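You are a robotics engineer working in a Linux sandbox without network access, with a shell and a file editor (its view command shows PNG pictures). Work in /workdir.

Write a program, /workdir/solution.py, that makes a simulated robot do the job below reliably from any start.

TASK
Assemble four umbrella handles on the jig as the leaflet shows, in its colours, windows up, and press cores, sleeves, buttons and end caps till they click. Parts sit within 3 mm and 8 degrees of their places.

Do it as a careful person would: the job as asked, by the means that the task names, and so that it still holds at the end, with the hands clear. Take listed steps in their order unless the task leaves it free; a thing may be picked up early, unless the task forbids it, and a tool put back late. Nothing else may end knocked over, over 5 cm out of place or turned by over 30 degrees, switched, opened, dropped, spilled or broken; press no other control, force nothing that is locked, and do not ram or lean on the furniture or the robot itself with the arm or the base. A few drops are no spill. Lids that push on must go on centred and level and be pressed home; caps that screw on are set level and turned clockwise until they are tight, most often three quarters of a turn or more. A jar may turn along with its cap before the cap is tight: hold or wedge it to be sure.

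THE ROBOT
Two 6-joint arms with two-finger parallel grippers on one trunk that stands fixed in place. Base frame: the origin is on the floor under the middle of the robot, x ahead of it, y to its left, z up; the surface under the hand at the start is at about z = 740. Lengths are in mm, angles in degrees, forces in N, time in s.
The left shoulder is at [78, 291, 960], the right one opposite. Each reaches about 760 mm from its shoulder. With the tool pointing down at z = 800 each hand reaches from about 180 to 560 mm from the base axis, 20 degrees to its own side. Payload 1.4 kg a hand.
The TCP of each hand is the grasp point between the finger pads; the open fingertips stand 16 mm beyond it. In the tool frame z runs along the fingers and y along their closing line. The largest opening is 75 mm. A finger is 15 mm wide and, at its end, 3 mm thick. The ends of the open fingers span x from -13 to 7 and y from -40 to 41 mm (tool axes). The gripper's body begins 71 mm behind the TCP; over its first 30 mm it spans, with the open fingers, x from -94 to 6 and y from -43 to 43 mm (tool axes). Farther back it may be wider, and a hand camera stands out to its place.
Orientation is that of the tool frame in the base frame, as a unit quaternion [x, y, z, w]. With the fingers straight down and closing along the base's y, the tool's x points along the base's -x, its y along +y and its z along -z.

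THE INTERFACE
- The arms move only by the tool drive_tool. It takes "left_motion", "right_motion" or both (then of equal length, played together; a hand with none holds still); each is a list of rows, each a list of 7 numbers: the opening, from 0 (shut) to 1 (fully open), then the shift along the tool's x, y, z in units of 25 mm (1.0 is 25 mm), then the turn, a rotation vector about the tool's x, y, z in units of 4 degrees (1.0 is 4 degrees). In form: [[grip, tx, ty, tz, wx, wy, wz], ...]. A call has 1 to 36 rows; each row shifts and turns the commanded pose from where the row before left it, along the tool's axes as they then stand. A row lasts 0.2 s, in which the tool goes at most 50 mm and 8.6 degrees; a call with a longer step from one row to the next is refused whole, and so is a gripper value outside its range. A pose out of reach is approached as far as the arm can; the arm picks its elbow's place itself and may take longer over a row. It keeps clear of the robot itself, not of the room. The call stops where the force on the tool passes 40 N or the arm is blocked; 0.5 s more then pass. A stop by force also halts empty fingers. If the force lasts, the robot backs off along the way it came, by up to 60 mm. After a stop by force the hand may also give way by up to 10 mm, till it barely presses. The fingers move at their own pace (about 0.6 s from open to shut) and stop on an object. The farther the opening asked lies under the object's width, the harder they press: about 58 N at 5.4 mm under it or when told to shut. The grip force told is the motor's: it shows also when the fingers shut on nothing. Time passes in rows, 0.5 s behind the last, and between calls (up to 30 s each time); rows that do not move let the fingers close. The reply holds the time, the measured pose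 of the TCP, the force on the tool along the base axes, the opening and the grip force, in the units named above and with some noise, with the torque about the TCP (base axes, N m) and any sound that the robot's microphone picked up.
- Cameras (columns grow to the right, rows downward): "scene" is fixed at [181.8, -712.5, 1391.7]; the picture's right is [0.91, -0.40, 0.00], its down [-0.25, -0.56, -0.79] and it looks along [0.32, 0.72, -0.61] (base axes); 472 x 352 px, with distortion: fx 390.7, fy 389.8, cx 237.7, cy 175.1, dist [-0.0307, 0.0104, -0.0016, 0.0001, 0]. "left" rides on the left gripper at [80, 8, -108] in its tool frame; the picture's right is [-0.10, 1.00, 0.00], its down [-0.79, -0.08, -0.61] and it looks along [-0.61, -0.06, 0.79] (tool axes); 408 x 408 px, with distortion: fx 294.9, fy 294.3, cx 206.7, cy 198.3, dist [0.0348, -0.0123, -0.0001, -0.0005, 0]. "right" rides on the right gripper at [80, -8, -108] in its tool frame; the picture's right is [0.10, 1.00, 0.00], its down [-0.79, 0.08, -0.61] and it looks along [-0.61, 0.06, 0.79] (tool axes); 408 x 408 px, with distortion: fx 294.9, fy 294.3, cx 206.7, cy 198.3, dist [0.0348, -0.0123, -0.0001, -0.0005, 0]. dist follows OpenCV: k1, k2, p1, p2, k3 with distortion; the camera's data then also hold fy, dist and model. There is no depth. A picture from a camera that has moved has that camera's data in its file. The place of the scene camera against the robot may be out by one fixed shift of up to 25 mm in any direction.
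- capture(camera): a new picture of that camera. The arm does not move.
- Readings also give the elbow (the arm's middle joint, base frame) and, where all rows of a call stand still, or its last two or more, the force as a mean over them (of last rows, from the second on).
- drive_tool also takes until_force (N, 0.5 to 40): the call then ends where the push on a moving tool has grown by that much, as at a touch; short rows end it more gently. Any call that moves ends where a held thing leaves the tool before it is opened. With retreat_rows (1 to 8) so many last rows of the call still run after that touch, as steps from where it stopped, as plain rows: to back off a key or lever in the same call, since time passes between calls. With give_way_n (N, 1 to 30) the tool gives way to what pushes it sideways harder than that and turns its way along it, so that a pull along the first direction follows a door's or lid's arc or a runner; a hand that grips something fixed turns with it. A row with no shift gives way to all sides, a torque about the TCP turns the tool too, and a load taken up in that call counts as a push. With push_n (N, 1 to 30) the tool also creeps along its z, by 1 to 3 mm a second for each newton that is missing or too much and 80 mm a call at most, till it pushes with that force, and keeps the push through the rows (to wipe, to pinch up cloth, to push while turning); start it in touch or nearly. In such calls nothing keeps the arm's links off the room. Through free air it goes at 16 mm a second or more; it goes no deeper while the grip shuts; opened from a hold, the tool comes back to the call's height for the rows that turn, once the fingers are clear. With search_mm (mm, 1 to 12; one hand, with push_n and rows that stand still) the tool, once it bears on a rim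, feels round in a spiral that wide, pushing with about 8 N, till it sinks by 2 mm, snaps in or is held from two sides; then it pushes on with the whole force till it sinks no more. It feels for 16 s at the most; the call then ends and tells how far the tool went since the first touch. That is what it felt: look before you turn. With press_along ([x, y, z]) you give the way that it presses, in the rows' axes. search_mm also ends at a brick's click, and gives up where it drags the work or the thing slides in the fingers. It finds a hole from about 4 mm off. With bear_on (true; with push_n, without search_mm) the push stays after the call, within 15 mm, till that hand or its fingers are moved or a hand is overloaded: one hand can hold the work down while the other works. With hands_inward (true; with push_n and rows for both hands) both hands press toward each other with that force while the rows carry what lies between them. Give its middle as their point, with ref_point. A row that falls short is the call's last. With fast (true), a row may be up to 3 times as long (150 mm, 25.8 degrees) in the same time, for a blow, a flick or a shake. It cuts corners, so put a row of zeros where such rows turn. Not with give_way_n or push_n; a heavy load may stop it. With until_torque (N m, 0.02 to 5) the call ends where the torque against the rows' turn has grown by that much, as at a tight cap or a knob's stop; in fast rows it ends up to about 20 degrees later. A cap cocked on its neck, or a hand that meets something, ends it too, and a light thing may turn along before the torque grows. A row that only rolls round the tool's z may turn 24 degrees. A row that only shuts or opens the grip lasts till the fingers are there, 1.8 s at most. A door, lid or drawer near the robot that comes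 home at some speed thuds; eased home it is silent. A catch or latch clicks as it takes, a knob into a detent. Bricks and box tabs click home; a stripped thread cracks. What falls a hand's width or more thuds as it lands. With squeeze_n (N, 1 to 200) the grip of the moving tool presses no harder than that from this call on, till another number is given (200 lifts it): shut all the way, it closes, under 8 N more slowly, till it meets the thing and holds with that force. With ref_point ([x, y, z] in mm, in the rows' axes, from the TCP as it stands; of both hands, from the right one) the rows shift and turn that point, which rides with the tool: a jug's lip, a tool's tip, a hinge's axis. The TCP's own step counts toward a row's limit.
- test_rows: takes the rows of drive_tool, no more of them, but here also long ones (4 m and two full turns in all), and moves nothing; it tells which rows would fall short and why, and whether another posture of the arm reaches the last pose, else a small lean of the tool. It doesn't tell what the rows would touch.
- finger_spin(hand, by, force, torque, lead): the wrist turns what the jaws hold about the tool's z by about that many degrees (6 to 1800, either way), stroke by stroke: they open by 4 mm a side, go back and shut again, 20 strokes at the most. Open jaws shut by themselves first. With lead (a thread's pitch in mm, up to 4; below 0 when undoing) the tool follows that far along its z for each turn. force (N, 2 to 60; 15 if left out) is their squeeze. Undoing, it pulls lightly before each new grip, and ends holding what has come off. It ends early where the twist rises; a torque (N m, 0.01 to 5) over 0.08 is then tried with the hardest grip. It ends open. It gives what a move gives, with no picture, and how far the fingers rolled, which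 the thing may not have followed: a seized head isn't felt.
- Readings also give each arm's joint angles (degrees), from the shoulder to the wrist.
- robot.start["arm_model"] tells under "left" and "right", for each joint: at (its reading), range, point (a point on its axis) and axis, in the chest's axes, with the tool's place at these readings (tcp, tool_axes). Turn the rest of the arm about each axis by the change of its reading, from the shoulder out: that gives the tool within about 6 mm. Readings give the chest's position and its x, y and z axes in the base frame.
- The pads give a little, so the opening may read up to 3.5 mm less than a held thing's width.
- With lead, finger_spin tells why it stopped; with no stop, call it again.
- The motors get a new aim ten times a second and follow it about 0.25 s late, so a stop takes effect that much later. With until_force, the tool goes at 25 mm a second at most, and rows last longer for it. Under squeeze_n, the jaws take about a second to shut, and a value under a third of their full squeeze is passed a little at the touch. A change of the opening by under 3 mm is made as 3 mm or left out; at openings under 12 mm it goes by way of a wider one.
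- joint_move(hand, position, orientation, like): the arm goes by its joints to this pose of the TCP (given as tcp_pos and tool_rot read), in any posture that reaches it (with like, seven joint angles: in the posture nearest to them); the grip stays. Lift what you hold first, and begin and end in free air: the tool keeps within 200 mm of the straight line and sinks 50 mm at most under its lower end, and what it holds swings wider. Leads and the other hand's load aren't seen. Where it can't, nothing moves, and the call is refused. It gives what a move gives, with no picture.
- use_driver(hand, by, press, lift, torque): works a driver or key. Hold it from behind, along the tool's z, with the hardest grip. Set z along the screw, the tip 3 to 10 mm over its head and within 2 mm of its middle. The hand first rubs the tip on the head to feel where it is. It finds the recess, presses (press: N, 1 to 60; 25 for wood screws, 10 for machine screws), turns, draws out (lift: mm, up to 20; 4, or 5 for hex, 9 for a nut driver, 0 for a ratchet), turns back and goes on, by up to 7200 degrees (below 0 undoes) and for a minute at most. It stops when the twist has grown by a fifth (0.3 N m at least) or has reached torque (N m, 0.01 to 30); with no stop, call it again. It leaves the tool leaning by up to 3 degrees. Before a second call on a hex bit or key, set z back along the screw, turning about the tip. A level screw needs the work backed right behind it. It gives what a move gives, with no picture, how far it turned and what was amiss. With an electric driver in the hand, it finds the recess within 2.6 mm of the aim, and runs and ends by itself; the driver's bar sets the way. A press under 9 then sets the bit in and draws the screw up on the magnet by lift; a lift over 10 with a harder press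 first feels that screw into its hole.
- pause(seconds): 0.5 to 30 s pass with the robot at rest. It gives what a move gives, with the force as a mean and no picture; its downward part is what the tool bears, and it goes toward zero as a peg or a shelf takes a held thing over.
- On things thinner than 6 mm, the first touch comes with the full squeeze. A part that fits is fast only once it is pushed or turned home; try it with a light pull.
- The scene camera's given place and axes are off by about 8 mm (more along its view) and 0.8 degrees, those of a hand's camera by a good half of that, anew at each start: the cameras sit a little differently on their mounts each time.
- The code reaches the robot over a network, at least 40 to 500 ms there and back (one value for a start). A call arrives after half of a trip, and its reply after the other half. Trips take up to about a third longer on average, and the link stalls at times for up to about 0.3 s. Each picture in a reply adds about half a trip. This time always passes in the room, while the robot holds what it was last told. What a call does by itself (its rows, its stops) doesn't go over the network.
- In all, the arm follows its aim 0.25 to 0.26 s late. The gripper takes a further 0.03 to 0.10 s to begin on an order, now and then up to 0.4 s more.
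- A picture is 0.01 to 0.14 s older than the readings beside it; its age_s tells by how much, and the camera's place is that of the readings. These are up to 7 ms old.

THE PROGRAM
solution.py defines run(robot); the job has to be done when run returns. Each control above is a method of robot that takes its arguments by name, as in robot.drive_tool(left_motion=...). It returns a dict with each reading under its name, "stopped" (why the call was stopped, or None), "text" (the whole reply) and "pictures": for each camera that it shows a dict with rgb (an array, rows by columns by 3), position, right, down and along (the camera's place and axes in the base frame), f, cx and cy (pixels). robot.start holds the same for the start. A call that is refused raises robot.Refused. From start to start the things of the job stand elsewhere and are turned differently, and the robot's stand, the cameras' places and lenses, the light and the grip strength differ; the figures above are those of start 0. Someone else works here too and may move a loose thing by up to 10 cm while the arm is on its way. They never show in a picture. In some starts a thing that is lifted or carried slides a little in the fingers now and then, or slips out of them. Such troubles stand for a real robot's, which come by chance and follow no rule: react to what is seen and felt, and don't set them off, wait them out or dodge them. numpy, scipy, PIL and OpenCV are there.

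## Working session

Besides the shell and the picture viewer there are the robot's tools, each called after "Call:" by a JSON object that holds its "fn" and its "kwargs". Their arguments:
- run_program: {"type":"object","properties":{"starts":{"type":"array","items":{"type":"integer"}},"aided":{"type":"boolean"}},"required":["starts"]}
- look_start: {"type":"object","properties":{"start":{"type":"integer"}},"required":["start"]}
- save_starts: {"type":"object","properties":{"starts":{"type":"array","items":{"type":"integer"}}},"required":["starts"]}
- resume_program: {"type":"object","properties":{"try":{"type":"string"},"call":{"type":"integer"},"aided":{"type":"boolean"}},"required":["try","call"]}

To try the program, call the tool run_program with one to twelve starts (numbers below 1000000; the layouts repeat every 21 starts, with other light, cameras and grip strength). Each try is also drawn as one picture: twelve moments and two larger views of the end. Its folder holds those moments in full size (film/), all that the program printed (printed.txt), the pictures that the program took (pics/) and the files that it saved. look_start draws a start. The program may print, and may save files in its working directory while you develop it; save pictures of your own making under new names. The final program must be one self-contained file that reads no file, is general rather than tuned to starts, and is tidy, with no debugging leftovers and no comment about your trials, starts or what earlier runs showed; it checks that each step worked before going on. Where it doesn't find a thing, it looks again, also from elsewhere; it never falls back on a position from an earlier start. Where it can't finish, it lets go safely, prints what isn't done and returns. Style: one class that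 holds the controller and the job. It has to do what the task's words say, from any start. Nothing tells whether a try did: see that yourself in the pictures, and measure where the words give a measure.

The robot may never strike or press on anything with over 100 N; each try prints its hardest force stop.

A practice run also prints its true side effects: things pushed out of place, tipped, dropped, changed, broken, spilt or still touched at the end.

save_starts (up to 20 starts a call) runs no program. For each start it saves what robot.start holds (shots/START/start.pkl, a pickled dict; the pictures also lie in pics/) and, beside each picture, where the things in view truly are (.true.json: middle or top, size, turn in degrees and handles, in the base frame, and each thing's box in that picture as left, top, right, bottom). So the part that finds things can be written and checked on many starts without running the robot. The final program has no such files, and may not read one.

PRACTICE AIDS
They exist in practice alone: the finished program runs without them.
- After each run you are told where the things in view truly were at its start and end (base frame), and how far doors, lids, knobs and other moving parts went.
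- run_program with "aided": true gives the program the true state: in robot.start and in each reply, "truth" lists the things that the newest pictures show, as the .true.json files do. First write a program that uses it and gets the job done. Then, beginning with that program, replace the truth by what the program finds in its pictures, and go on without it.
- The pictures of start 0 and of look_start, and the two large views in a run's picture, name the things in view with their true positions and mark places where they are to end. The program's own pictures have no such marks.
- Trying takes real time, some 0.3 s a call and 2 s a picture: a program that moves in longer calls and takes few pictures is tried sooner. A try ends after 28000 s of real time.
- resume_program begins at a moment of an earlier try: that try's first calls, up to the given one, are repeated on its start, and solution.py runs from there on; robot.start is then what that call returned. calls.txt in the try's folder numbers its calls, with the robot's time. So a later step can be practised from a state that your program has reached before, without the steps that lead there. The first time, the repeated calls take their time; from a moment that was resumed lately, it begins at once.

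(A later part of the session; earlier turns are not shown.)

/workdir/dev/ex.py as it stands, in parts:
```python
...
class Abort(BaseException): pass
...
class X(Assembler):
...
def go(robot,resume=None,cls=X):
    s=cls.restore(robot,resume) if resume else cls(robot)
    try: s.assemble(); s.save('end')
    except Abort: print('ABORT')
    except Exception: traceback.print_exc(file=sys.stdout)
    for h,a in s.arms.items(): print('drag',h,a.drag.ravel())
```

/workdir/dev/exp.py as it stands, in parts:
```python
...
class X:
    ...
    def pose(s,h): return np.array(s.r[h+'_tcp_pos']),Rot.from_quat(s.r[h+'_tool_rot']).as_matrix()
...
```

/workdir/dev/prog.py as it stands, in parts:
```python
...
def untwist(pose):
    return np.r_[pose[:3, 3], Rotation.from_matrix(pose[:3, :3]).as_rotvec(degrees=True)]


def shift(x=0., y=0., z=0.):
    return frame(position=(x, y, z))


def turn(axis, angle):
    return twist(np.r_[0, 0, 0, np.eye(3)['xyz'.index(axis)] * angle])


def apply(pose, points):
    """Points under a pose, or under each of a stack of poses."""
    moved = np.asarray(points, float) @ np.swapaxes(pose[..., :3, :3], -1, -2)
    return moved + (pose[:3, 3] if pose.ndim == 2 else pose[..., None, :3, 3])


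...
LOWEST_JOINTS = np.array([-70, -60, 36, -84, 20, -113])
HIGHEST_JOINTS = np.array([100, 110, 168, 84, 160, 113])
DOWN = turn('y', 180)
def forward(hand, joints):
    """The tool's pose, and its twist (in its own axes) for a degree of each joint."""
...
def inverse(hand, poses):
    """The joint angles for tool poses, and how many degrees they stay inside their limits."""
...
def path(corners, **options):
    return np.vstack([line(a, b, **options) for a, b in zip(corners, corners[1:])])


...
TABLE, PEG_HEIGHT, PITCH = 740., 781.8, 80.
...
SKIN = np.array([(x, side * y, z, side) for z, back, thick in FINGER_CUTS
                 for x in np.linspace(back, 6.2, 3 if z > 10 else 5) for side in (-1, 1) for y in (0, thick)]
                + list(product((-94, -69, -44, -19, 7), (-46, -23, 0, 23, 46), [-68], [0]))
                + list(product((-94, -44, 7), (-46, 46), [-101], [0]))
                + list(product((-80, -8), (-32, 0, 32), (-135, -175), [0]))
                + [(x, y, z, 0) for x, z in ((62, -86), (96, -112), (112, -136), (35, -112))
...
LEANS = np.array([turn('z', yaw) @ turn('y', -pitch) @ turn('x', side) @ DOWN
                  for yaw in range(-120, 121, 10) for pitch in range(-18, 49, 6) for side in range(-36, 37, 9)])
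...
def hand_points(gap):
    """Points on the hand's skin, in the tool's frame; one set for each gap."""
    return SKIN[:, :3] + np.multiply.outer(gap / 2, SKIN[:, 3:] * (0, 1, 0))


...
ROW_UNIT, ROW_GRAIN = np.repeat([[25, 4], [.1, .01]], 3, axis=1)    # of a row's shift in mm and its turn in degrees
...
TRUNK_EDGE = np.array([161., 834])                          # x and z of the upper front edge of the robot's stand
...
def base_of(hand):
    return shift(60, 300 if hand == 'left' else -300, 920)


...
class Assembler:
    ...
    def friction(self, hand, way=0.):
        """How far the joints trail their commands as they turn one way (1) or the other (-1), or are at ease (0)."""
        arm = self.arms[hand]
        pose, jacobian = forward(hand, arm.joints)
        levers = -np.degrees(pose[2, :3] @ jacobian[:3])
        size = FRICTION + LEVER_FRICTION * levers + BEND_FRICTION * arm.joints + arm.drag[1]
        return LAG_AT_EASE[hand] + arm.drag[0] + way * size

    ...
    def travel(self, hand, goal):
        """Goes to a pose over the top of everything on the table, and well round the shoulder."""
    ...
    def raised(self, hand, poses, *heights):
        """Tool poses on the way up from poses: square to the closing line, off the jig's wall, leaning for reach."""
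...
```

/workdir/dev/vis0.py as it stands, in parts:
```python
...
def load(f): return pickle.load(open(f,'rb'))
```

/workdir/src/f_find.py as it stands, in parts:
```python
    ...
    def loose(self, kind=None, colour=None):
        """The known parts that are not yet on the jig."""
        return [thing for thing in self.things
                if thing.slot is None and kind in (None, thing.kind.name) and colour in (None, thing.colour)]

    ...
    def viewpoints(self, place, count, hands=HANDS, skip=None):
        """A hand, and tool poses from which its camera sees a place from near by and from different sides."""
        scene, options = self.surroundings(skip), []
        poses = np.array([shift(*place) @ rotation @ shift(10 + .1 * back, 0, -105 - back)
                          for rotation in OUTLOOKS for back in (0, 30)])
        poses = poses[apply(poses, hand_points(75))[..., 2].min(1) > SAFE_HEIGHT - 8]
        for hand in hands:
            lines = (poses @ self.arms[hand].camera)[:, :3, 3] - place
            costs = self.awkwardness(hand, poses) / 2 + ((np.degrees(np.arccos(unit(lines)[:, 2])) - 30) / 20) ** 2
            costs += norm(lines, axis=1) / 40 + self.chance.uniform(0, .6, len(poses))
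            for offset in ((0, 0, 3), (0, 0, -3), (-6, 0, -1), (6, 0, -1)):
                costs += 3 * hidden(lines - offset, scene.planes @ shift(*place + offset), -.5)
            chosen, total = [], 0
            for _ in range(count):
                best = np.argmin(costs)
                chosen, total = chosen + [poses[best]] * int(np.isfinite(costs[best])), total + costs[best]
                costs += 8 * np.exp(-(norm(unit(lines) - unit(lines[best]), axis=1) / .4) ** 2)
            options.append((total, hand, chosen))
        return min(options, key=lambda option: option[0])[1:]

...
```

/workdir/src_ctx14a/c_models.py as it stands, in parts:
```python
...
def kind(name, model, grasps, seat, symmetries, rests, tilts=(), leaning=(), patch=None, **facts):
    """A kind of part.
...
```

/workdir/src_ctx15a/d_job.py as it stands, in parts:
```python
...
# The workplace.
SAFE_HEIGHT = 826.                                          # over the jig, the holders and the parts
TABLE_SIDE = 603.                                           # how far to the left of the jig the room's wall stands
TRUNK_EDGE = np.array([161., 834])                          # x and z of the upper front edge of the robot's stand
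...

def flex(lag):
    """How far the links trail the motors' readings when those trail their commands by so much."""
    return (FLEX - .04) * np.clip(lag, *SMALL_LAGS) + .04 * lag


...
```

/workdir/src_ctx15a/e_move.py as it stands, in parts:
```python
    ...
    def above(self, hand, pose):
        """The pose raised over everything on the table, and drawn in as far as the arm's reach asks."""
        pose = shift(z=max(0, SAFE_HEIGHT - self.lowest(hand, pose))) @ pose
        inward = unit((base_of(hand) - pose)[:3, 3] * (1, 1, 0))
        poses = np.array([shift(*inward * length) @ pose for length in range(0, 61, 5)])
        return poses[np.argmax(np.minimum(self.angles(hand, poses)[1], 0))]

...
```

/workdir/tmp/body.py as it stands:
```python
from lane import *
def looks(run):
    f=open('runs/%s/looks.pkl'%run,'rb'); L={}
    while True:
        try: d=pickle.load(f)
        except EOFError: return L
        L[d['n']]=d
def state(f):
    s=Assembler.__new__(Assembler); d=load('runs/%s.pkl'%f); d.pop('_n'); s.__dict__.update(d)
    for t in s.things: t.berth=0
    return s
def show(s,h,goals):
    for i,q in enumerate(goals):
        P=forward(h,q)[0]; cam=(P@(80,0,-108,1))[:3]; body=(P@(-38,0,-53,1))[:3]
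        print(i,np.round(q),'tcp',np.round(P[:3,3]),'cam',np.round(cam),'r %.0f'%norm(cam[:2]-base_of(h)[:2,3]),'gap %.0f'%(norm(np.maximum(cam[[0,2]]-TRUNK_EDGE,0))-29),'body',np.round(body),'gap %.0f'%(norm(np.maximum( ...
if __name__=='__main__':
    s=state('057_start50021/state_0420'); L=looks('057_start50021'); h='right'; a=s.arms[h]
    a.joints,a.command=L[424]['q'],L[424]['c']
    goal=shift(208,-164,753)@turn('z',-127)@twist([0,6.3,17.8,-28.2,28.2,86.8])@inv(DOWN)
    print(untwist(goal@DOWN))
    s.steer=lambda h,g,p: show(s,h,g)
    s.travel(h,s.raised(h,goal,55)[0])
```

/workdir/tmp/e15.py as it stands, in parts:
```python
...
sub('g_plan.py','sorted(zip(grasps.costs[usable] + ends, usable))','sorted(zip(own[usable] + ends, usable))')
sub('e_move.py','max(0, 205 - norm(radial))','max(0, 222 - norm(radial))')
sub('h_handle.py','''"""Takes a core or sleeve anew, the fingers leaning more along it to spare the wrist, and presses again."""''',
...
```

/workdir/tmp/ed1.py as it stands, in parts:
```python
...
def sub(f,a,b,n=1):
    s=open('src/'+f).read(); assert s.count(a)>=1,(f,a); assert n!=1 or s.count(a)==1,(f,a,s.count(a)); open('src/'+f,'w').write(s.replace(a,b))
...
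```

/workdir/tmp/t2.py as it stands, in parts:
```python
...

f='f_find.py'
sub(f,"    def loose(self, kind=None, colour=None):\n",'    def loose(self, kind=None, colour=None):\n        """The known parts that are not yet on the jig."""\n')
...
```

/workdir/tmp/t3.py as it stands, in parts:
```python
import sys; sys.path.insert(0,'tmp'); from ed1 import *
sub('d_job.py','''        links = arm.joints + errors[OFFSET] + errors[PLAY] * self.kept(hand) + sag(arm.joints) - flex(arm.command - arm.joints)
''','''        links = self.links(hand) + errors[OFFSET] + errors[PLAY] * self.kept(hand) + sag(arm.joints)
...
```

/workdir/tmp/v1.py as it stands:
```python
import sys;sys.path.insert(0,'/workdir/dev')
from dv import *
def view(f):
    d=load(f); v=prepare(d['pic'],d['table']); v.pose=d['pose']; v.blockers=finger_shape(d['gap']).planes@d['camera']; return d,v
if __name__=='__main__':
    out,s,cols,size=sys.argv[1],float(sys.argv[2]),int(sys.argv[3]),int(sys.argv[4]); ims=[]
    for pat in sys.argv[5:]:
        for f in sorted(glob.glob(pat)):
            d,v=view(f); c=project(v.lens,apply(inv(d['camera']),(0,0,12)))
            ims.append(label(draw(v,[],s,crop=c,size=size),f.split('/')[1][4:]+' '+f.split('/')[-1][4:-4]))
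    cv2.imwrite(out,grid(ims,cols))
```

```bash
cd /workdir && cat $(ls -d runs/* | tail -1)/out.txt | cut -c1-330
```

```text
== catch 2  call 420 t 0 cpu 1 MB 98
   jig[422] False [ 0.  0.  0.  0. -0. -0.]
   jig[424] False [-0. -0. -0.  0.  0.  0.]
  inspect[420+4] beige catch (205 -165 753) yaw -126 tilt 2 s0.84 -> (207 -165 753) yaw -126 tilt 1 s0.62 | true beige catch (206 -164 753) yaw -126.0 tilt 0
  stage? beige catch (207 -165 753) yaw -126 tilt 1 s0.62 direct None
  pick[424] right cost 0.3 w 17.2 open 31.2 [  0.    6.3  17.8 -28.2  28.2  86.8] tool [ 11.  35. -35.]
0 0 47.2 every row is in reach
1 [ 40.  12. 124.  58.  81. -56.] tcp [ 225. -173.  854.] cam [ 262. -250.  957.] r 208 skin 26 [-5.   2.8 16.   1. ]
2 [ 40.  12. 124.  58.  81. -56.] tcp [ 225. -173.  854.] cam [ 262. -250.  957.] r 208 skin 26 [-5.   2.8 16.   1. ]
3 [ 38.  13. 124.  58.  80. -49.] tcp [ 220. -178.  853.] cam [ 247. -256.  958.] r 192 skin 22 [ 6.2  2.8 16.   1. ]
4 [ 38.  13. 124.  58.  80. -49.] tcp [ 220. -178.  853.] cam [ 247. -256.  958.] r 192 skin 22 [ 6.2  2.8 16.   1. ]
5 [ 36.  13. 124.  58.  78. -42.] tcp [ 215. -181.  853.] cam [ 233. -260.  960.] r 177 skin 20 [ 6.2  2.8 16.   1. ]
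6 [ 36.  13. 124.  58.  78. -42.] tcp [ 215. -181.  853.] cam [ 233. -260.  960.] r 177 skin 20 [ 6.2  2.8 16.   1. ]
7 [ 34.  14. 124.  59.  77. -35.] tcp [ 210. -183.  853.] cam [ 219. -261.  963.] r 164 skin 20 [ 6.2  2.8 16.   1. ]
8 [ 34.  14. 124.  59.  77. -35.] tcp [ 210. -183.  853.] cam [ 219. -261.  963.] r 164 skin 20 [ 6.2  2.8 16.   1. ]
9 [ 32.  14. 124.  59.  76. -28.] tcp [ 206. -184.  854.] cam [ 206. -259.  966.] r 152 skin 20 [ 6.2  0.  16.   1. ]
10 [ 32.  14. 124.  59.  76. -28.] tcp [ 206. -184.  854.] cam [ 206. -259.  966.] r 152 skin 20 [ 6.2  0.  16.   1. ]
11 [ 30.  15. 124.  59.  74. -21.] tcp [ 203. -184.  854.] cam [ 195. -254.  969.] r 143 skin 21 [ 6.2  0.  16.   1. ]
12 [ 30.  15. 124.  59.  74. -21.] tcp [ 203. -184.  854.] cam [ 195. -254.  969.] r 143 skin 21 [ 6.2  0.  16.   1. ]
13 [ 28.  16. 124.  59.  73. -14.] tcp [ 200. -184.  854.] cam [ 186. -247.  972.] r 137 skin 22 [ 6.2  0.  16.   1. ]
14 [ 28.  16. 124.  59.  73. -14.] tcp [ 200. -184.  854.] cam [ 186. -247.  972.] r 137 skin 22 [ 6.2  0.  16.   1. ]
15 [ 26.  17. 125.  59.  72.  -7.] tcp [ 198. -182.  854.] cam [ 180. -239.  975.] r 135 skin 22 [ 6.2  0.  16.   1. ]
16 [ 26.  17. 125.  59.  72.  -7.] tcp [ 198. -182.  854.] cam [ 180. -239.  975.] r 135 skin 22 [ 6.2  0.  16.   1. ]
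17 [ 23.  18. 125.  58.  70.  -0.] tcp [ 197. -180.  854.] cam [ 176. -229.  977.] r 136 skin 24 [ 6.2  0.  16.   1. ]
18 [ 23.  18. 125.  58.  70.  -0.] tcp [ 197. -180.  854.] cam [ 176. -229.  977.] r 136 skin 24 [ 6.2  0.  16.   1. ]
19 [ 21.  19. 125.  58.  69.   7.] tcp [ 197. -178.  853.] cam [ 175. -218.  979.] r 142 skin 26 [ 6.2  0.  16.   1. ]
20 [ 21.  19. 125.  58.  69.   7.] tcp [ 197. -178.  853.] cam [ 175. -218.  979.] r 142 skin 26 [ 6.2  0.  16.   1. ]
21 [ 19.  20. 126.  57.  68.  14.] tcp [ 198. -175.  851.] cam [ 177. -207.  980.] r 150 skin 23 [ 6.2 -2.8 16.  -1. ]
22 [ 19.  20. 126.  57.  68.  14.] tcp [ 198. -175.  851.] cam [ 177. -207.  980.] r 150 skin 23 [ 6.2 -2.8 16.  -1. ]
23 [ 17.  21. 126.  57.  67.  21.] tcp [ 201. -172.  850.] cam [ 183. -196.  981.] r 161 skin 19 [ 6.2 -2.8 16.  -1. ]
24 [ 17.  21. 126.  57.  67.  21.] tcp [ 201. -172.  850.] cam [ 183. -196.  981.] r 161 skin 19 [ 6.2 -2.8 16.  -1. ]
25 [ 15.  22. 126.  56.  65.  28.] tcp [ 205. -170.  848.] cam [ 191. -185.  981.] r 174 skin 17 [ 6.2 -2.8 16.  -1. ]
26 [ 15.  22. 126.  56.  65.  28.] tcp [ 205. -170.  848.] cam [ 191. -185.  981.] r 174 skin 17 [ 6.2 -2.8 16.  -1. ]
27 [ 13.  23. 127.  56.  64.  35.] tcp [ 209. -168.  846.] cam [ 201. -176.  979.] r 188 skin 17 [ 6.2 -2.8 16.  -1. ]
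28 [ 13.  23. 127.  56.  64.  35.] tcp [ 209. -168.  846.] cam [ 201. -176.  979.] r 188 skin 17 [ 6.2 -2.8 16.  -1. ]
29 [ 11.  24. 127.  56.  63.  42.] tcp [ 212. -166.  843.] cam [ 213. -168.  978.] r 202 skin 15 [ 6.2 -2.8 16.  -1. ]
30 [ 11.  24. 127.  56.  63.  42.] tcp [ 212. -166.  843.] cam [ 213. -168.  978.] r 202 skin 15 [ 6.2 -2.8 16.  -1. ]
31 [ 11.  27. 128.  52.  63.  42.] tcp [ 212. -166.  827.] cam [ 213. -168.  961.] r 202 skin 15 [ 6.2 -2.8 16.  -1. ]
0 0 10 every row is in reach
12 0 47.2 every row is in reach
25 0 47.2 every row is in reach
0 12 47.2 every row is in reach
0 25 47.2 every row is in reach
ABORT
drag left [ 0.   -0.11  0.09 -0.07  0.05  0.05  0.02 -0.08  0.03  0.09 -0.05  0.1 ]
drag right [ 0.    0.02 -0.01  0.01  0.    0.    0.04  0.02 -0.1   0.07 -0.07  0.17]
```

```bash
cd /workdir && cat > solution.py <<'E'
import sys;sys.path.insert(0,'/workdir/dev')
from ex import *
import re
class Y(X):
    def steer(s,h,goals,pace):
        if s.robot.n==424:
            a=s.arms[h]; c,o,op=a.command,a.owed,a.opening
            for dz,dx,opening in ((0,-3,op),(0,-6,op),(0,-10,op),(0,-10,10),(12,-10,op),(25,-10,op),(40,-10,op),(0,-20,op),(25,-20,op),(40,-20,op)):
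                rows=[]; ix=[]; a.opening=opening
                for i,g in enumerate(goals[:-1]):
                    g=inverse(h,shift(dx*min(1,i/3),0,dz)@forward(h,g)[0])[0]
                    r=s.rows(h,[(g+s.friction(h),1.)]); rows+=r; ix+=[g]*len(r)
                a.command,a.owed=c,o
                t=s.robot.r.test_rows(**{h+'_motion':rows[:36]})['text']; print(dz,dx,opening,t[:130])
                m=re.search(r'rows? (\d+)',t)
                if m:
                    q=ix[int(m.group(1))-1]
                    P=forward(h,q)[0]; cam=(P@(80,0,-108,1))[:3]; pts=apply(P,hand_points(75)); g=norm(np.maximum(pts[:,[0,2]]-TRUNK_EDGE,0),axis=1)
                    print('   ',np.round(q),'tcp',np.round(P[:3,3]),'cam',np.round(cam),'r %.0f'%norm(cam[:2]-base_of(h)[:2,3]),'skin %.0f'%g.min(),SKIN[g.argmin()],'body %.0f'%(norm(np.maximum((P@(-38,0,-53,1))[[0,2]]-TRUNK_EDGE,0))-77))
            raise Abort()
        X.steer(s,h,goals,pace)
def run(robot): go(robot,'/workdir/runs/057_start50021/state_0420.pkl',Y)
E
```

```text
(no output)
```

Call:
{"fn": "resume_program", "kwargs": {"try": "057_start50021", "call": 420, "aided": true}}

```text
start 50021: the program ran to its end; ended at 749 s after 14 calls; force stops 0; side effects: none; picture: runs/060_start50021/film.png
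truly, at the start (base frame, mm): beige catch middle [498.0, -201.0, 746.0], turned -151.0 degrees; beige catch middle [206.0, -164.0, 753.0], turned -126.0 degrees; beige catch middle [437.0, 109.0, 761.0], turned -59.0 degrees; beige catch middle [575.0, 3.0, 753.0], turned -50.0 degrees; sprung core middle [309.0, -147.0, 767.0], turned 180.0 degrees; sprung core middle [309.0, -209.0, 767.0], turned -180.0 degrees; sprung core middle [309.0, -271.0, 767.0], turned 180.0 degrees; sprung core middle [309.0, -333.0, 767.0], turned 180.0 degrees; black grip sleeve middle [281.0, 247.0, 770.0], turned -179.0 degrees; blue grip sleeve middle [279.0, 371.0, 770.0], turned -179.0 degrees; pink grip sleeve middle [280.0, 309.0, 770.0], turned -179.0 degrees; teal grip sleeve middle [281.0, 185.0, 770.0], turned -179.0 degrees; red button middle [297.0, -413.0, 744.0], turned 124.0 degrees; white button middle [273.0, 37.0, 744.0], turned 19.0 degrees; black button middle [299.0, -51.0, 744.0], turned 98.0 degrees; yellow button middle [251.0, -218.0, 744.0], turned -128.0 degrees
truly, at the end (base frame, mm): beige catch middle [332.0, -451.0, 746.0], turned 148.0 degrees; beige catch middle [206.0, -164.0, 753.0], turned -126.0 degrees; sprung core middle [433.0, 190.0, 782.0], turned -90.0 degrees; sprung core middle [433.0, -50.0, 782.0], turned -90.0 degrees; sprung core middle [433.0, 110.0, 782.0], turned -90.0 degrees; sprung core middle [433.0, 30.0, 782.0], turned -90.0 degrees; black grip sleeve middle [281.0, 247.0, 770.0], turned -179.0 degrees; blue grip sleeve middle [279.0, 371.0, 770.0], turned -179.0 degrees; pink grip sleeve middle [280.0, 309.0, 770.0], turned -179.0 degrees; teal grip sleeve middle [281.0, 185.0, 770.0], turned -179.0 degrees; red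 button middle [297.0, -413.0, 744.0], turned 124.0 degrees; white button middle [273.0, 37.0, 744.0], turned 19.0 degrees; black button middle [299.0, -51.0, 744.0], turned 98.0 degrees; yellow button middle [251.0, -218.0, 744.0], turned -128.0 degrees; end cap middle [447.0, 400.0, 770.0], turned -156.0 degrees; end cap middle [465.0, 522.0, 770.0], turned -156.0 degrees
```

```bash
cd /workdir && cat $(ls -d runs/* | tail -1)/out.txt | cut -c1-250 | tail -n +6
```

```text
  pick[424] right cost 0.3 w 17.2 open 31.2 [  0.    6.3  17.8 -28.2  28.2  86.8] tool [ 11.  35. -35.]
0 -3 47.2 right hand would fall short: row 10, 11, 12, 13 (row 10: the arm would meet the robot's body; short by 2.0 mm and 4.0 degrees; ano
    [ 32.  14. 125.  59.  76. -28.] tcp [ 203. -184.  854.] cam [ 203. -259.  966.] r 149 skin 20 [ 0.6  0.  16.   1. ] body 26
0 -6 47.2 right hand would fall short: row 8, 9, 10, 11, 12, 13, 14, 15, 16, 18, 19 (row 8: the arm would meet the robot's body; short by 3.
    [ 35.  13. 125.  58.  77. -34.] tcp [ 204. -183.  853.] cam [ 213. -261.  963.] r 158 skin 18 [ 0.6  0.  16.   1. ] body 23
0 -10 47.2 right hand would fall short: row 7, 8, 9, 10, 11, 12, 13, 14, 15, 16, 17, 18, 19, 20, 21, 22, 24 (row 7: the arm would meet the ro
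    [ 35.  12. 126.  58.  77. -34.] tcp [ 200. -183.  853.] cam [ 209. -261.  963.] r 154 skin 17 [-5.  0. 16.  1.] body 20
0 -10 10 right hand would fall short: row 7, 8, 9, 10, 11, 12, 13, 14, 15, 16, 17, 18, 19, 20, 21, 22, 24 (row 7: the arm would meet the ro
    [ 35.  12. 126.  58.  77. -34.] tcp [ 200. -183.  853.] cam [ 209. -261.  963.] r 154 skin 17 [-5.  0. 16.  1.] body 20
12 -10 47.2 every row is in reach
25 -10 47.2 every row is in reach
40 -10 47.2 every row is in reach
0 -20 47.2 right hand would fall short: row 6, 7, 8, 9, 10, 11, 12, 13, 14, 15, 16, 17, 18, 19, 20, 21, 22, 23, 24, 25, 26, 27, 28, 29, 30 (r
    [ 38.  11. 127.  57.  78. -40.] tcp [ 202. -181.  853.] cam [ 219. -260.  960.] r 164 skin 15 [-5.  0. 16.  1.] body 17
25 -20 47.2 right hand would fall short: row 23, 24, 25, 26, 27, 28, 29, 30 (row 23: the arm would meet the robot's body; short by 3.0 mm and 
    [ 19.  13. 129.  61.  66.  22.] tcp [ 181. -172.  875.] cam [ 163. -196. 1006.] r 146 skin 19 [-5.  -2.8 16.  -1. ] body 25
40 -20 47.2 every row is in reach
ABORT
drag left [ 0.   -0.11  0.09 -0.07  0.05  0.05  0.02 -0.08  0.03  0.09 -0.05  0.1 ]
drag right [ 0.    0.02 -0.01  0.01  0.    0.    0.04  0.02 -0.1   0.07 -0.07  0.17]
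```

```bash
cd /workdir && cat > solution.py <<'E'
import sys;sys.path.insert(0,'/workdir/dev')
from ex import *
import re
class Y(X):
    def assemble(s):
        h='right'; a=s.arms[h]; rng=np.random.default_rng(1); out=[]
        s.travel(h,shift(320,-130,880)@DOWN)
        while len(out)<220:
            R=turn('z',rng.uniform(-20,70))@LEANS[rng.integers(len(LEANS))]; y=rng.uniform(-180,-20); z=rng.choice([rng.uniform(755,800),rng.uniform(800,880)])
            P=np.array([shift(x,y,z)@R for x in np.arange(300,160,-4.)])
            q,room=inverse(h,P)
            if room[:30].min()<2: continue
            Q=np.vstack([[forward(h,a.command)[0]],P])
            rows=[[1.,*(untwist(inv(u)@v)/ROW_UNIT).tolist()] for u,v in zip(Q,Q[1:])]
            t=s.robot.r.test_rows(right_motion=rows)['text']
            m=re.search(r"\(row (\d+): the arm would meet",t)
            if m and int(m.group(1))>1: out.append(shift(2)@P[int(m.group(1))-1])
            elif len(out)<5: print(t[:100])
        pickle.dump(np.array(out),open('/workdir/tmp/stand.pkl','wb'))
        raise Abort()
def run(robot): go(robot,'/workdir/runs/057_start50021/state_0420.pkl',Y)
E
```

```text
(no output)
```

Call:
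{"fn": "resume_program", "kwargs": {"try": "057_start50021", "call": 420, "aided": true}}

```text
start 50021: the program ran to its end; ended at 811 s after 239 calls; force stops 0; side effects: none; picture: runs/061_start50021/film.png
truly, at the start (base frame, mm): beige catch middle [498.0, -201.0, 746.0], turned -151.0 degrees; beige catch middle [206.0, -164.0, 753.0], turned -126.0 degrees; beige catch middle [437.0, 109.0, 761.0], turned -59.0 degrees; beige catch middle [575.0, 3.0, 753.0], turned -50.0 degrees; sprung core middle [309.0, -147.0, 767.0], turned 180.0 degrees; sprung core middle [309.0, -209.0, 767.0], turned -180.0 degrees; sprung core middle [309.0, -271.0, 767.0], turned 180.0 degrees; sprung core middle [309.0, -333.0, 767.0], turned 180.0 degrees; black grip sleeve middle [281.0, 247.0, 770.0], turned -179.0 degrees; blue grip sleeve middle [279.0, 371.0, 770.0], turned -179.0 degrees; pink grip sleeve middle [280.0, 309.0, 770.0], turned -179.0 degrees; teal grip sleeve middle [281.0, 185.0, 770.0], turned -179.0 degrees; red button middle [297.0, -413.0, 744.0], turned 124.0 degrees; white button middle [273.0, 37.0, 744.0], turned 19.0 degrees; black button middle [299.0, -51.0, 744.0], turned 98.0 degrees; yellow button middle [251.0, -218.0, 744.0], turned -128.0 degrees
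truly, at the end (base frame, mm): beige catch middle [332.0, -451.0, 746.0], turned 148.0 degrees; beige catch middle [206.0, -164.0, 753.0], turned -126.0 degrees; sprung core middle [433.0, 190.0, 782.0], turned -90.0 degrees; sprung core middle [433.0, -50.0, 782.0], turned -90.0 degrees; sprung core middle [433.0, 110.0, 782.0], turned -90.0 degrees; sprung core middle [433.0, 30.0, 782.0], turned -90.0 degrees; black grip sleeve middle [281.0, 247.0, 770.0], turned -179.0 degrees; blue grip sleeve middle [279.0, 371.0, 770.0], turned -179.0 degrees; pink grip sleeve middle [280.0, 309.0, 770.0], turned -179.0 degrees; teal grip sleeve middle [281.0, 185.0, 770.0], turned -179.0 degrees; red button middle [297.0, -413.0, 744.0], turned 124.0 degrees; white button middle [273.0, 37.0, 744.0], turned 19.0 degrees; black button middle [299.0, -51.0, 744.0], turned 98.0 degrees; yellow button middle [251.0, -218.0, 744.0], turned -128.0 degrees; end cap middle [447.0, 400.0, 770.0], turned -156.0 degrees; end cap middle [465.0, 522.0, 770.0], turned -156.0 degrees
```

```bash
cd /workdir && cat $(ls -d runs/* | tail -1)/out.txt | cut -c1-150 | tail -n 8; cat > tmp/stand.py <<'E'
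from v1 import *
from scipy.optimize import least_squares
P=load('tmp/stand.pkl')
def gap(c,r): return norm(np.maximum((P@np.r_[c,1])[:,[0,2]]-TRUNK_EDGE,0),axis=1)-r
g=np.minimum(gap((80,0,-108),29),gap((-38,0,-53),77)); print('now',np.percentile(g,[0,5,25,50,75,95,100]))
best=None; rng=np.random.default_rng(0)
for n in (3,4):
  best=None
  for t in range(12):
    x0=np.array([[80,0,-108,29],[-38,0,-53,70],[-10,20,0,30],[-10,-20,0,30]][:n],float)+rng.normal(0,6,(n,4))
    r=least_squares(lambda x:np.min([gap(c[:3],c[3]) for c in x.reshape(-1,4)],0),x0.ravel(),loss='soft_l1',f_scale=2)
    if best is None or r.cost<best.cost: best=r
  print(best.x.reshape(-1,4),np.percentile(best.fun,[0,5,25,50,75,95,100]))
pts=apply(P,hand_points(75)); G=norm(np.maximum(pts[...,[0,2]]-TRUNK_EDGE,0),axis=-1); print('skin',np.percentile(G.min(1),[0,5,25,50,75,95,100]))
for i in np.argsort(-g)[:14]: print('%.0f'%g[i],np.round(P[i,:3,3]),np.round(untwist(P[i]@DOWN)[3:]),'%.0f'%G[i].min(),SKIN[G[i].argmin()])
E
python tmp/stand.py
```

```text
right hand would fall short: row 1, 2, 3, 4, 5, 6, 7, 8, 9, 10, 11, 12, 13, 14, 15, 16, 17, 18, 19, 
right hand would fall short: row 1, 2, 3, 4, 5, 6, 7, 8, 9, 10, 11, 12, 13, 14, 15, 16, 17, 18, 19, 
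ABORT
drag left [ 0.   -0.11  0.09 -0.07  0.05  0.05  0.02 -0.08  0.03  0.09 -0.05  0.1 ]
drag right [ 0.01  0.08 -0.05  0.02  0.    0.01  0.04  0.02 -0.1   0.07 -0.07  0.17]
now [-38.14 -30.11 -19.97  -9.02   0.7   21.04  28.22]
[[  81.09   -3.28 -101.38   27.62]
 [ -45.88   -6.38  -60.35   63.79]
 [  -8.3    -0.4    14.55   24.55]] [-19.78 -12.5   -5.27   0.14   5.12  14.85  27.23]
[[  60.96    7.44 -102.1    23.65]
 [ 330.01   67.71   72.41   -0.  ]
 [ -54.14  -19.02  -73.49   64.11]
 [  88.83  393.25  357.39    0.  ]] [-7.76 -0.   -0.   -0.   -0.    0.   30.17]
skin [ 0.    0.    0.    0.    6.49 20.55 30.15]
28 [ 174. -128.  876.] [ -4. -15.  39.] 19 [ 6.2  2.8 16.   1. ]
27 [170. -57. 876.] [  9.  -1. -12.] 20 [ 6.2 -2.8 16.  -1. ]
27 [182. -95. 868.] [15. 12. 36.] 30 [-5.  0. 16.  1.]
27 [ 166. -119.  874.] [ -5. -40.  32.] 14 [ 6.2  2.8 16.   1. ]
24 [186. -25. 863.] [ 57. -17. 107.] 22 [ 6.2  0.  16.   1. ]
24 [182. -82. 875.] [ 14. -48.  46.] 21 [ 6.2  2.8 16.   1. ]
23 [170. -77. 868.] [ -5. -24. -22.] 17 [ 6.2  0.  16.  -1. ]
23 [182. -78. 865.] [ 22. -16.  66.] 20 [ 6.2  0.  16.   1. ]
22 [170. -95. 876.] [35. 10. 12.] 8 [ 6.2 -2.8 16.  -1. ]
21 [ 182. -114.  863.] [17.  8. 49.] 25 [-5.  0. 16.  1.]
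21 [ 166. -129.  867.] [  0. -12.   4.] 16 [ 6.2  0.  16.   1. ]
21 [166. -68. 873.] [-27. -12.  -1.] 7 [ 6.2  2.8 16.   1. ]
21 [174. -36. 872.] [  4. -43.  83.] 7 [ 6.2  2.8 16.   1. ]
21 [186. -58. 858.] [ 55. -10.  98.] 22 [ 6.2  0.  16.   1. ]
```

```bash
cd /workdir && cat > tmp/stand.py <<'E'
from v1 import *
from scipy.optimize import least_squares
P=load('tmp/stand.pkl')
def gap(c,r,e=TRUNK_EDGE,low=-1e3):
    p=(P@np.r_[c,1]); return np.hypot(np.maximum(p[:,0]-e[0],0),np.maximum(np.maximum(p[:,2]-e[1],low-p[:,2]),0))-r
g1,g2=gap((80,0,-108),29),gap((-38,0,-53),77); g=np.minimum(g1,g2)
for z in range(755,880,15):
    m=(P[:,2,3]>=z)&(P[:,2,3]<z+15); print(z,m.sum(),np.percentile(g[m],[0,25,50,75,100]))
for y in range(-180,-20,20):
    m=(P[:,1,3]>=y)&(P[:,1,3]<y+20); print(y,m.sum(),np.percentile(g[m],[0,25,50,75,100]))
rng=np.random.default_rng(0)
for n in (2,3):
  best=None
  for t in range(15):
    x0=np.r_[(np.array([[80,0,-108,29],[-38,0,-53,70],[-10,0,0,30]][:n],float)+rng.normal(0,8,(n,4))).ravel(),834+rng.normal(0,8),800+rng.normal(0,15)]
    r=least_squares(lambda x:np.r_[np.min([gap(c[:3],c[3],(161,x[-2]),x[-1]) for c in x[:-2].reshape(-1,4)],0),(x-x0)/30],x0,loss='soft_l1',f_scale=2)
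    if best is None or r.cost<best.cost: best=r
  print(best.x,np.percentile(best.fun,[0,5,25,50,75,95,100]))
E
python tmp/stand.py
```

```text
755 33 [-38.14 -26.76 -20.21  -8.57   5.38]
770 29 [-37.07 -23.25 -17.23 -11.14  -0.25]
785 38 [-35.95 -24.22 -17.77 -13.35   1.49]
800 19 [-22.12 -17.67 -15.46  -9.64   0.75]
815 19 [-24.73 -14.02  -8.09  -5.1   -1.34]
830 28 [-23.31 -12.64  -7.08  -0.48   8.07]
845 22 [-13.32   1.24   8.78  13.2   20.7 ]
860 28 [-1.3  15.91 19.13 21.22 26.58]
875 4 [20.15 21.56 24.53 27.32 28.22]
-180 23 [-31.11 -20.14 -11.31  -5.13   9.67]
-160 31 [-28.44 -20.84  -8.09   8.41  20.46]
-140 18 [-38.14 -16.56  -1.85  15.79  28.22]
-120 22 [-26.88 -21.57 -14.96  -2.18  26.53]
-100 39 [-35.95 -20.21 -11.35   3.11  26.58]
-80 34 [-28.81 -21.09  -8.71  -0.08  23.45]
-60 33 [-37.04 -15.48  -6.85  -0.39  27.02]
-40 20 [-37.07 -24.89 -15.72  -3.69  24.45]
[589.26 242.34 298.28   0.02 -57.96 -11.89 -73.58  58.11 866.44 128.31] [-22.5   -3.96  -0.02  -0.02  -0.02   6.04  50.33]
[  85.9    -7.7  -121.82   15.87  -46.13   -6.87  -73.16   61.41   -7.84    2.07   -4.97   25.45  857.26  793.72] [-13.86  -8.62  -2.94   0.07   2.43   7.43  22.35]
```

```bash
cd /workdir && cat > tmp/stand2.py <<'E'
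from body import *
s=state('057_start50021/state_0420'); rng=np.random.default_rng(0)
S=np.array([85.9,-7.7,-121.82,15.87,-46.13,-6.87,-73.16,61.41,-7.84,2.07,-4.97,25.45]).reshape(3,4)
def gap(P):
    p=np.array([(P@np.r_[c[:3],1]) for c in S]); return (np.hypot(np.maximum(p[:,0]-161,0),np.maximum(np.maximum(p[:,2]-857.3,793.7-p[:,2]),0))-S[:,3]).min()
G=[];bad=0;n=0;R=[]
def steer(h,goals,p):
    G.append(min(gap(forward(h,q)[0]) for q in goals)); R.append(min(np.minimum(q-LOWEST_JOINTS,HIGHEST_JOINTS-q).min() for q in goals)); s.arms[h].joints=s.arms[h].command=goals[-1]
s.steer=steer
th=[t for t in s.loose('catch') if t.pose[0,3]<250][0]; few=0; noplan=0
for i in range(70):
    place=np.array([rng.uniform(195,270),rng.uniform(-190,190),753]); th.pose=shift(*place)@turn('z',rng.uniform(-180,180))
    h,poses=s.viewpoints(place,2,skip=th); few+=len(poses)<2
    goals=[(h,p) for p in poses]
    plan=s.plan(th,th.kind.grasps,(shift(330,0,753)@np.array([turn('z',a) for a in range(0,360,30)])))
    if plan: goals.append((plan.hand,s.raised(plan.hand,plan.start@plan.grasp,55)[0]))
    else: noplan+=1
    for h,p in goals:
        s.arms[h].gap=75; n+=1
        try: s.travel(h,p)
        except RuntimeError: bad+=1
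G=np.array(G); print(n,'unreachable',bad,'few',few,'noplan',noplan,'gap<12',(G<12).sum(),'gap<5',(G<5).sum(),'gap<0',(G<0).sum(),'room',np.sort(R)[:6])
E
python tmp/stand2.py; python - <<'E'
import sys; sys.path.insert(0,'tmp')
from ed1 import *
sub('d_job.py','''def flex(lag):''','''def safe_height(poses):
    """How high a hand's lowest point has to be at tool poses: over jig, holders and parts, or over the stand."""
    return np.interp(poses[..., 0, 3] - TRUNK_EDGE[0], (45, 75), (TRUNK_EDGE[1] + 30, TABLE + 86))


def flex(lag):''')
sub('d_job.py','''SAFE_HEIGHT = 826.                                          # over the jig, the holders and the parts
''','')
sub('e_move.py','SAFE_HEIGHT - self.lowest','safe_height(pose) - self.lowest')
sub('f_find.py','> SAFE_HEIGHT - 8]','> safe_height(poses) - 8]')
E
grep -n SAFE_H src/*.py; python build.py; python tmp/stand2.py
```

```text
205 unreachable 0 few 0 noplan 5 gap<12 14 gap<5 0 gap<0 0 room [2.1  3.86 4.73 4.75 5.14 5.14]
205 unreachable 0 few 0 noplan 5 gap<12 17 gap<5 7 gap<0 0 room [0.89 0.9  1.14 1.41 3.86 4.73]
```

```bash
cd /workdir && cat > solution.py <<'E'
import sys;sys.path.insert(0,'/workdir/dev')
from ex import *
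import re,prog
class Y(X):
    def steer(s,h,goals,p):
        a=s.arms[h]; Q=[s.real[h],forward(h,a.command)[0]]+[forward(h,g+s.friction(h))[0] for g in goals[-35:]]
        rows=[[1.,*(untwist(inv(u)@v)/ROW_UNIT).tolist()] for u,v in zip(Q,Q[1:])]
        t=s.robot.r.test_rows(**{h+'_motion':rows})['text']
        m=re.search(r"short: rows? ([\d, ]+)\((.*?);",t)
        if m:
            ix=[int(x) for x in m.group(1).split(',')]
            if ix!=[1]: s.hits+=1; print('  ',s.what,h,ix,'of',len(rows),m.group(2)[-12:],np.round(Q[ix[len(ix)//2]][:3,3]),np.round(untwist(Q[ix[len(ix)//2]]@DOWN)[3:]))
        a.joints=a.command=goals[-1]
    def assemble(s):
        s.real={h:forward(h,a.command)[0] for h,a in s.arms.items()}; q0={h:a.command for h,a in s.arms.items()}
        th=[t for t in s.loose('catch') if t.pose[0,3]<250][0]; new=prog.safe_height
        for name,f in (('old',lambda p:826.),('new',new)):
            prog.safe_height=f; rng=np.random.default_rng(0); s.hits=0; n=0
            for i in range(40):
                for h,a in s.arms.items(): a.joints=a.command=q0[h]
                place=np.array([rng.uniform(195,250),rng.uniform(-190,190),753]); th.pose=shift(*place)@turn('z',rng.uniform(-180,180))
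                h,poses=s.viewpoints(place,2,skip=th)
                goals=[(h,p,'look') for p in poses]
                plan=s.plan(th,th.kind.grasps,(shift(330,0,753)@np.array([turn('z',a) for a in range(0,360,30)])))
                if plan: goals.append((plan.hand,s.raised(plan.hand,plan.start@plan.grasp,55)[0],'pick'))
                for h,p,s.what in goals:
                    s.arms[h].gap=75; n+=1; s.travel(h,p)
            print(name,s.hits,'of',n)
        raise Abort()
def run(robot): go(robot,'/workdir/runs/057_start50021/state_0420.pkl',Y)
E
```

```text
(no output)
```

Call:
{"fn": "resume_program", "kwargs": {"try": "057_start50021", "call": 420, "aided": true}}

```text
start 50021: the program ran to its end; ended at 822 s after 232 calls; force stops 0; side effects: none; picture: runs/062_start50021/film.png
truly, at the start (base frame, mm): beige catch middle [498.0, -201.0, 746.0], turned -151.0 degrees; beige catch middle [206.0, -164.0, 753.0], turned -126.0 degrees; beige catch middle [437.0, 109.0, 761.0], turned -59.0 degrees; beige catch middle [575.0, 3.0, 753.0], turned -50.0 degrees; sprung core middle [309.0, -147.0, 767.0], turned 180.0 degrees; sprung core middle [309.0, -209.0, 767.0], turned -180.0 degrees; sprung core middle [309.0, -271.0, 767.0], turned 180.0 degrees; sprung core middle [309.0, -333.0, 767.0], turned 180.0 degrees; black grip sleeve middle [281.0, 247.0, 770.0], turned -179.0 degrees; blue grip sleeve middle [279.0, 371.0, 770.0], turned -179.0 degrees; pink grip sleeve middle [280.0, 309.0, 770.0], turned -179.0 degrees; teal grip sleeve middle [281.0, 185.0, 770.0], turned -179.0 degrees; red button middle [297.0, -413.0, 744.0], turned 124.0 degrees; white button middle [273.0, 37.0, 744.0], turned 19.0 degrees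; black button middle [299.0, -51.0, 744.0], turned 98.0 degrees; yellow button middle [251.0, -218.0, 744.0], turned -128.0 degrees
truly, at the end (base frame, mm): beige catch middle [332.0, -451.0, 746.0], turned 148.0 degrees; beige catch middle [206.0, -164.0, 753.0], turned -126.0 degrees; sprung core middle [433.0, 190.0, 782.0], turned -90.0 degrees; sprung core middle [433.0, -50.0, 782.0], turned -90.0 degrees; sprung core middle [433.0, 110.0, 782.0], turned -90.0 degrees; sprung core middle [433.0, 30.0, 782.0], turned -90.0 degrees; black grip sleeve middle [281.0, 247.0, 770.0], turned -179.0 degrees; blue grip sleeve middle [279.0, 371.0, 770.0], turned -179.0 degrees; pink grip sleeve middle [280.0, 309.0, 770.0], turned -179.0 degrees; teal grip sleeve middle [281.0, 185.0, 770.0], turned -179.0 degrees; red button middle [297.0, -413.0, 744.0], turned 124.0 degrees; white button middle [273.0, 37.0, 744.0], turned 19.0 degrees; black button middle [299.0, -51.0, 744.0], turned 98.0 degrees; yellow button middle [251.0, -218.0, 744.0], turned -128.0 degrees; end cap middle [447.0, 400.0, 770.0], turned -156.0 degrees; end cap middle [465.0, 522.0, 770.0], turned -156.0 degrees
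```

```bash
cd /workdir && cat $(ls -d runs/* | tail -1)/out.txt | cut -c1-150 | tail -n 60
```

```text
old 0 of 116
new 0 of 116
ABORT
drag left [ 0.   -0.    0.   -0.    0.    0.    0.02 -0.08  0.03  0.09 -0.05  0.1 ]
drag right [ 0.    0.   -0.    0.    0.    0.    0.04  0.02 -0.1   0.07 -0.07  0.17]
```

```bash
cd /workdir && sed -i 's/place=np.array(\[rng.uniform(195,250),rng.uniform(-190,190),753\])/place=np.array([rng.uniform(198,212),rng.uniform(-200,-140),753])/; s/for i in range(40)/for i in range(60)/' solution.py
```

```text
(no output)
```

Call:
{"fn": "resume_program", "kwargs": {"try": "057_start50021", "call": 420, "aided": true}}

```text
start 50021: the program ran to its end; ended at 863 s after 360 calls; force stops 0; side effects: none; picture: runs/063_start50021/film.png
truly, at the start (base frame, mm): beige catch middle [498.0, -201.0, 746.0], turned -151.0 degrees; beige catch middle [206.0, -164.0, 753.0], turned -126.0 degrees; beige catch middle [437.0, 109.0, 761.0], turned -59.0 degrees; beige catch middle [575.0, 3.0, 753.0], turned -50.0 degrees; sprung core middle [309.0, -147.0, 767.0], turned 180.0 degrees; sprung core middle [309.0, -209.0, 767.0], turned -180.0 degrees; sprung core middle [309.0, -271.0, 767.0], turned 180.0 degrees; sprung core middle [309.0, -333.0, 767.0], turned 180.0 degrees; black grip sleeve middle [281.0, 247.0, 770.0], turned -179.0 degrees; blue grip sleeve middle [279.0, 371.0, 770.0], turned -179.0 degrees; pink grip sleeve middle [280.0, 309.0, 770.0], turned -179.0 degrees; teal grip sleeve middle [281.0, 185.0, 770.0], turned -179.0 degrees; red button middle [297.0, -413.0, 744.0], turned 124.0 degrees; white button middle [273.0, 37.0, 744.0], turned 19.0 degrees; black button middle [299.0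, -51.0, 744.0], turned 98.0 degrees; yellow button middle [251.0, -218.0, 744.0], turned -128.0 degrees
truly, at the end (base frame, mm): beige catch middle [332.0, -451.0, 746.0], turned 148.0 degrees; beige catch middle [206.0, -164.0, 753.0], turned -126.0 degrees; sprung core middle [433.0, 190.0, 782.0], turned -90.0 degrees; sprung core middle [433.0, -50.0, 782.0], turned -90.0 degrees; sprung core middle [433.0, 110.0, 782.0], turned -90.0 degrees; sprung core middle [433.0, 30.0, 782.0], turned -90.0 degrees; black grip sleeve middle [281.0, 247.0, 770.0], turned -179.0 degrees; blue grip sleeve middle [279.0, 371.0, 770.0], turned -179.0 degrees; pink grip sleeve middle [280.0, 309.0, 770.0], turned -179.0 degrees; teal grip sleeve middle [281.0, 185.0, 770.0], turned -179.0 degrees; red button middle [297.0, -413.0, 744.0], turned 124.0 degrees; white button middle [273.0, 37.0, 744.0], turned 19.0 degrees; black button middle [299.0, -51.0, 744.0], turned 98.0 degrees; yellow button middle [251.0, -218.0, 744.0], turned -128.0 degrees; end cap middle [447.0, 400.0, 770.0], turned -156.0 degrees; end cap middle [465.0, 522.0, 770.0], turned -156.0 degrees
```

```bash
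cd /workdir && cat $(ls -d runs/* | tail -1)/out.txt | cut -c1-150 | tail -n 60
```

```text
old 0 of 180
   pick right [1, 2, 3] of 17 robot's body [ 162. -158.  881.] [ -3. -13. -30.]
   pick right [1, 2, 3, 4, 5, 6, 7] of 13 robot's body [ 164. -114.  884.] [ -5.  -7. -30.]
   pick right [1, 2] of 16 robot's body [ 158. -149.  881.] [ -3. -13. -30.]
   pick right [1, 2, 3, 4] of 14 robot's body [ 160. -123.  881.] [ -1. -14. -15.]
   pick right [1, 2] of 14 robot's body [ 157. -165.  881.] [ -1. -14. -15.]
   pick right [1, 2, 3] of 13 robot's body [ 156. -159.  881.] [ -1. -14. -15.]
   pick right [1, 2, 3, 4, 5, 6, 7] of 12 robot's body [ 179. -113.  888.] [ -8. -11.  15.]
   pick right [1, 2, 3, 4, 5, 6, 7] of 13 robot's body [ 168. -117.  884.] [ -5.  -6. -31.]
   pick right [1, 2, 3, 4, 5, 6] of 12 robot's body [ 170. -118.  885.] [ -6.  -5. -30.]
   pick right [1, 2, 3, 4] of 13 robot's body [ 173. -110.  881.] [ -3. -13. -30.]
new 10 of 180
ABORT
drag left [ 0.   -0.    0.   -0.    0.    0.    0.02 -0.08  0.03  0.09 -0.05  0.1 ]
drag right [ 0.    0.   -0.    0.    0.    0.    0.04  0.02 -0.1   0.07 -0.07  0.17]
```

```bash
cd /workdir && cp src_ctx15a/d_job.py src_ctx15a/e_move.py src/ && python - <<'E'
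import sys; sys.path.insert(0,'tmp')
from ed1 import *
sub('f_find.py','> safe_height(poses) - 8]','> SAFE_HEIGHT - 8]')
E
python build.py; diff -r src src_ctx15a | grep -v pycache; cat > solution.py <<'E'
import sys;sys.path.insert(0,'/workdir/dev')
from ex import *
class Y(X):
    def obstacles(s,kind,slot,margin): return X.obstacles(s,kind,slot,margin) if margin<10 else []
    def fit_all(s,kind,slots):
        if kind.name=='button': raise Abort()
        return X.fit_all(s,kind,slots)
def run(robot): go(robot,'/workdir/runs/057_start50021/state_0587.pkl',Y)
E
```

```text
diff -r src/c_models.py src_ctx15a/c_models.py
214,217d213
< def among(thing, things):
<     return any(thing is other for other in things)
< 
< 
diff -r src/f_find.py src_ctx15a/f_find.py
10c10
<         self.things = [thing for thing in self.things if not among(thing, things)]
---
>         self.things = [thing for thing in self.things if not any(thing is other for other in things)]
286c286
<             return Record(kind=kind, colour=colour, pose=pose, slot=None, sides=None, moves=0, berth=0, score=score,
---
>             return Record(kind=kind, colour=colour, pose=pose, slot=None, sides=None, moves=0, score=score,
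diff -r src/g_plan.py src_ctx15a/g_plan.py
107,114d106
<     def obstacles(self, kind, slot, margin):
<         """The round parts that lie within a margin of the way that a round part and the fingers take into a handle."""
<         def gap(thing):
<             x, y, _ = apply(inv(self.seat(kind, slot)) @ thing.pose, thing.kind.shape.edges[:, :3]).T
<             return np.max([x, -x - kind.clear - kind.nose, np.abs(y) - 30], axis=0).min()
< 
<         return [thing for thing in self.loose() if kind.round and thing.kind.round and gap(thing) < margin]
< 
147,148c139,140
<                   if place[1] < self.jig[1, 3] + TABLE_SIDE - 170 and distance(place + ring, scene).min() > 4
<                   and not self.in_the_way(place, need - 15 + thing.berth)]
---
>                   if place[1] < self.jig[1, 3] + TABLE_SIDE - 170 and not self.in_the_way(place, need - 15)
>                   and distance(place + ring, scene).min() > 4]
diff -r src/i_job.py src_ctx15a/i_job.py
114,121c114,116
<         things, obstacles = self.loose(kind.name, kind.colours[slot]), self.obstacles(kind, slot, 2)
<         thing = min([thing for thing in things if among(thing, obstacles)] or things, key=effort, default=None)
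<         obstacle = next((other for other in obstacles if other is not thing), None)
<         if obstacle:
<             obstacle.berth = kind.clear
<             if self.inspect(obstacle):
<                 self.shift_aside(obstacle, obstacle.kind.colours.index(obstacle.colour))
<         elif thing and self.inspect(thing):
---
>         things = self.loose(kind.name, kind.colours[slot])
>         thing = min(things, key=effort, default=None)
>         if thing and self.inspect(thing):
128,136d122
<     def fit_all(self, kind, slots):
<         """Fits a kind of part to some handles, first where nothing lies near its way; gives those that have got it."""
<         waiting = list(slots)
<         while waiting:
<             slot = min(waiting, key=lambda slot: len(self.obstacles(kind, slot, 20)))
<             waiting.remove(slot)
<             self.persist(partial(self.fit_part, kind, slot), 24)
<         return [slot for slot in slots if self.fitted(kind, slot)]
< 
152c138
<             slots = self.fit_all(kind, slots)
---
>             slots = [slot for slot in slots if self.persist(partial(self.fit_part, kind, slot), 24)]
```

Call:
{"fn": "resume_program", "kwargs": {"try": "057_start50021", "call": 587, "aided": true}}

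```text
start 50021: the program ran to its end; ended at 1375 s after 206 calls; force stops 0; side effects: none; picture: runs/064_start50021/film.png
truly, at the start (base frame, mm): beige catch middle [498.0, -201.0, 746.0], turned -151.0 degrees; beige catch middle [206.0, -164.0, 753.0], turned -126.0 degrees; beige catch middle [437.0, 109.0, 761.0], turned -59.0 degrees; beige catch middle [575.0, 3.0, 753.0], turned -50.0 degrees; sprung core middle [309.0, -147.0, 767.0], turned 180.0 degrees; sprung core middle [309.0, -209.0, 767.0], turned -180.0 degrees; sprung core middle [309.0, -271.0, 767.0], turned 180.0 degrees; sprung core middle [309.0, -333.0, 767.0], turned 180.0 degrees; black grip sleeve middle [281.0, 247.0, 770.0], turned -179.0 degrees; blue grip sleeve middle [279.0, 371.0, 770.0], turned -179.0 degrees; pink grip sleeve middle [280.0, 309.0, 770.0], turned -179.0 degrees; teal grip sleeve middle [281.0, 185.0, 770.0], turned -179.0 degrees; red button middle [297.0, -413.0, 744.0], turned 124.0 degrees; white button middle [273.0, 37.0, 744.0], turned 19.0 degrees; black button middle [299.0, -51.0, 744.0], turned 98.0 degrees; yellow button middle [251.0, -218.0, 744.0], turned -128.0 degrees
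truly, at the end (base frame, mm): beige catch middle [445.0, -50.0, 786.0], turned -180.0 degrees; sprung core middle [433.0, -50.0, 782.0], turned -94.0 degrees; black grip sleeve middle [418.0, 190.0, 782.0], turned -93.0 degrees; blue grip sleeve middle [418.0, 110.0, 782.0], turned -164.0 degrees; pink grip sleeve middle [418.0, 30.0, 782.0], turned -155.0 degrees; teal grip sleeve middle [418.0, -50.0, 782.0], turned -93.0 degrees; red button middle [297.0, -413.0, 744.0], turned 124.0 degrees; white button middle [273.0, 37.0, 744.0], turned 19.0 degrees; black button middle [299.0, -51.0, 744.0], turned 98.0 degrees; yellow button middle [251.0, -218.0, 744.0], turned -128.0 degrees; end cap middle [465.0, 522.0, 770.0], turned -156.0 degrees; end cap middle [456.0, 461.0, 770.0], turned -156.0 degrees; end cap middle [437.0, 339.0, 770.0], turned -156.0 degrees; core holder middle [310.0, -239.0, 750.0], turned -90.0 degrees; ring holder middle [454.0, -267.0, 751.0], turned -71.0 degrees; leaflet middle [720.0, 28.0, 873.0], turned -91.0 degrees
```

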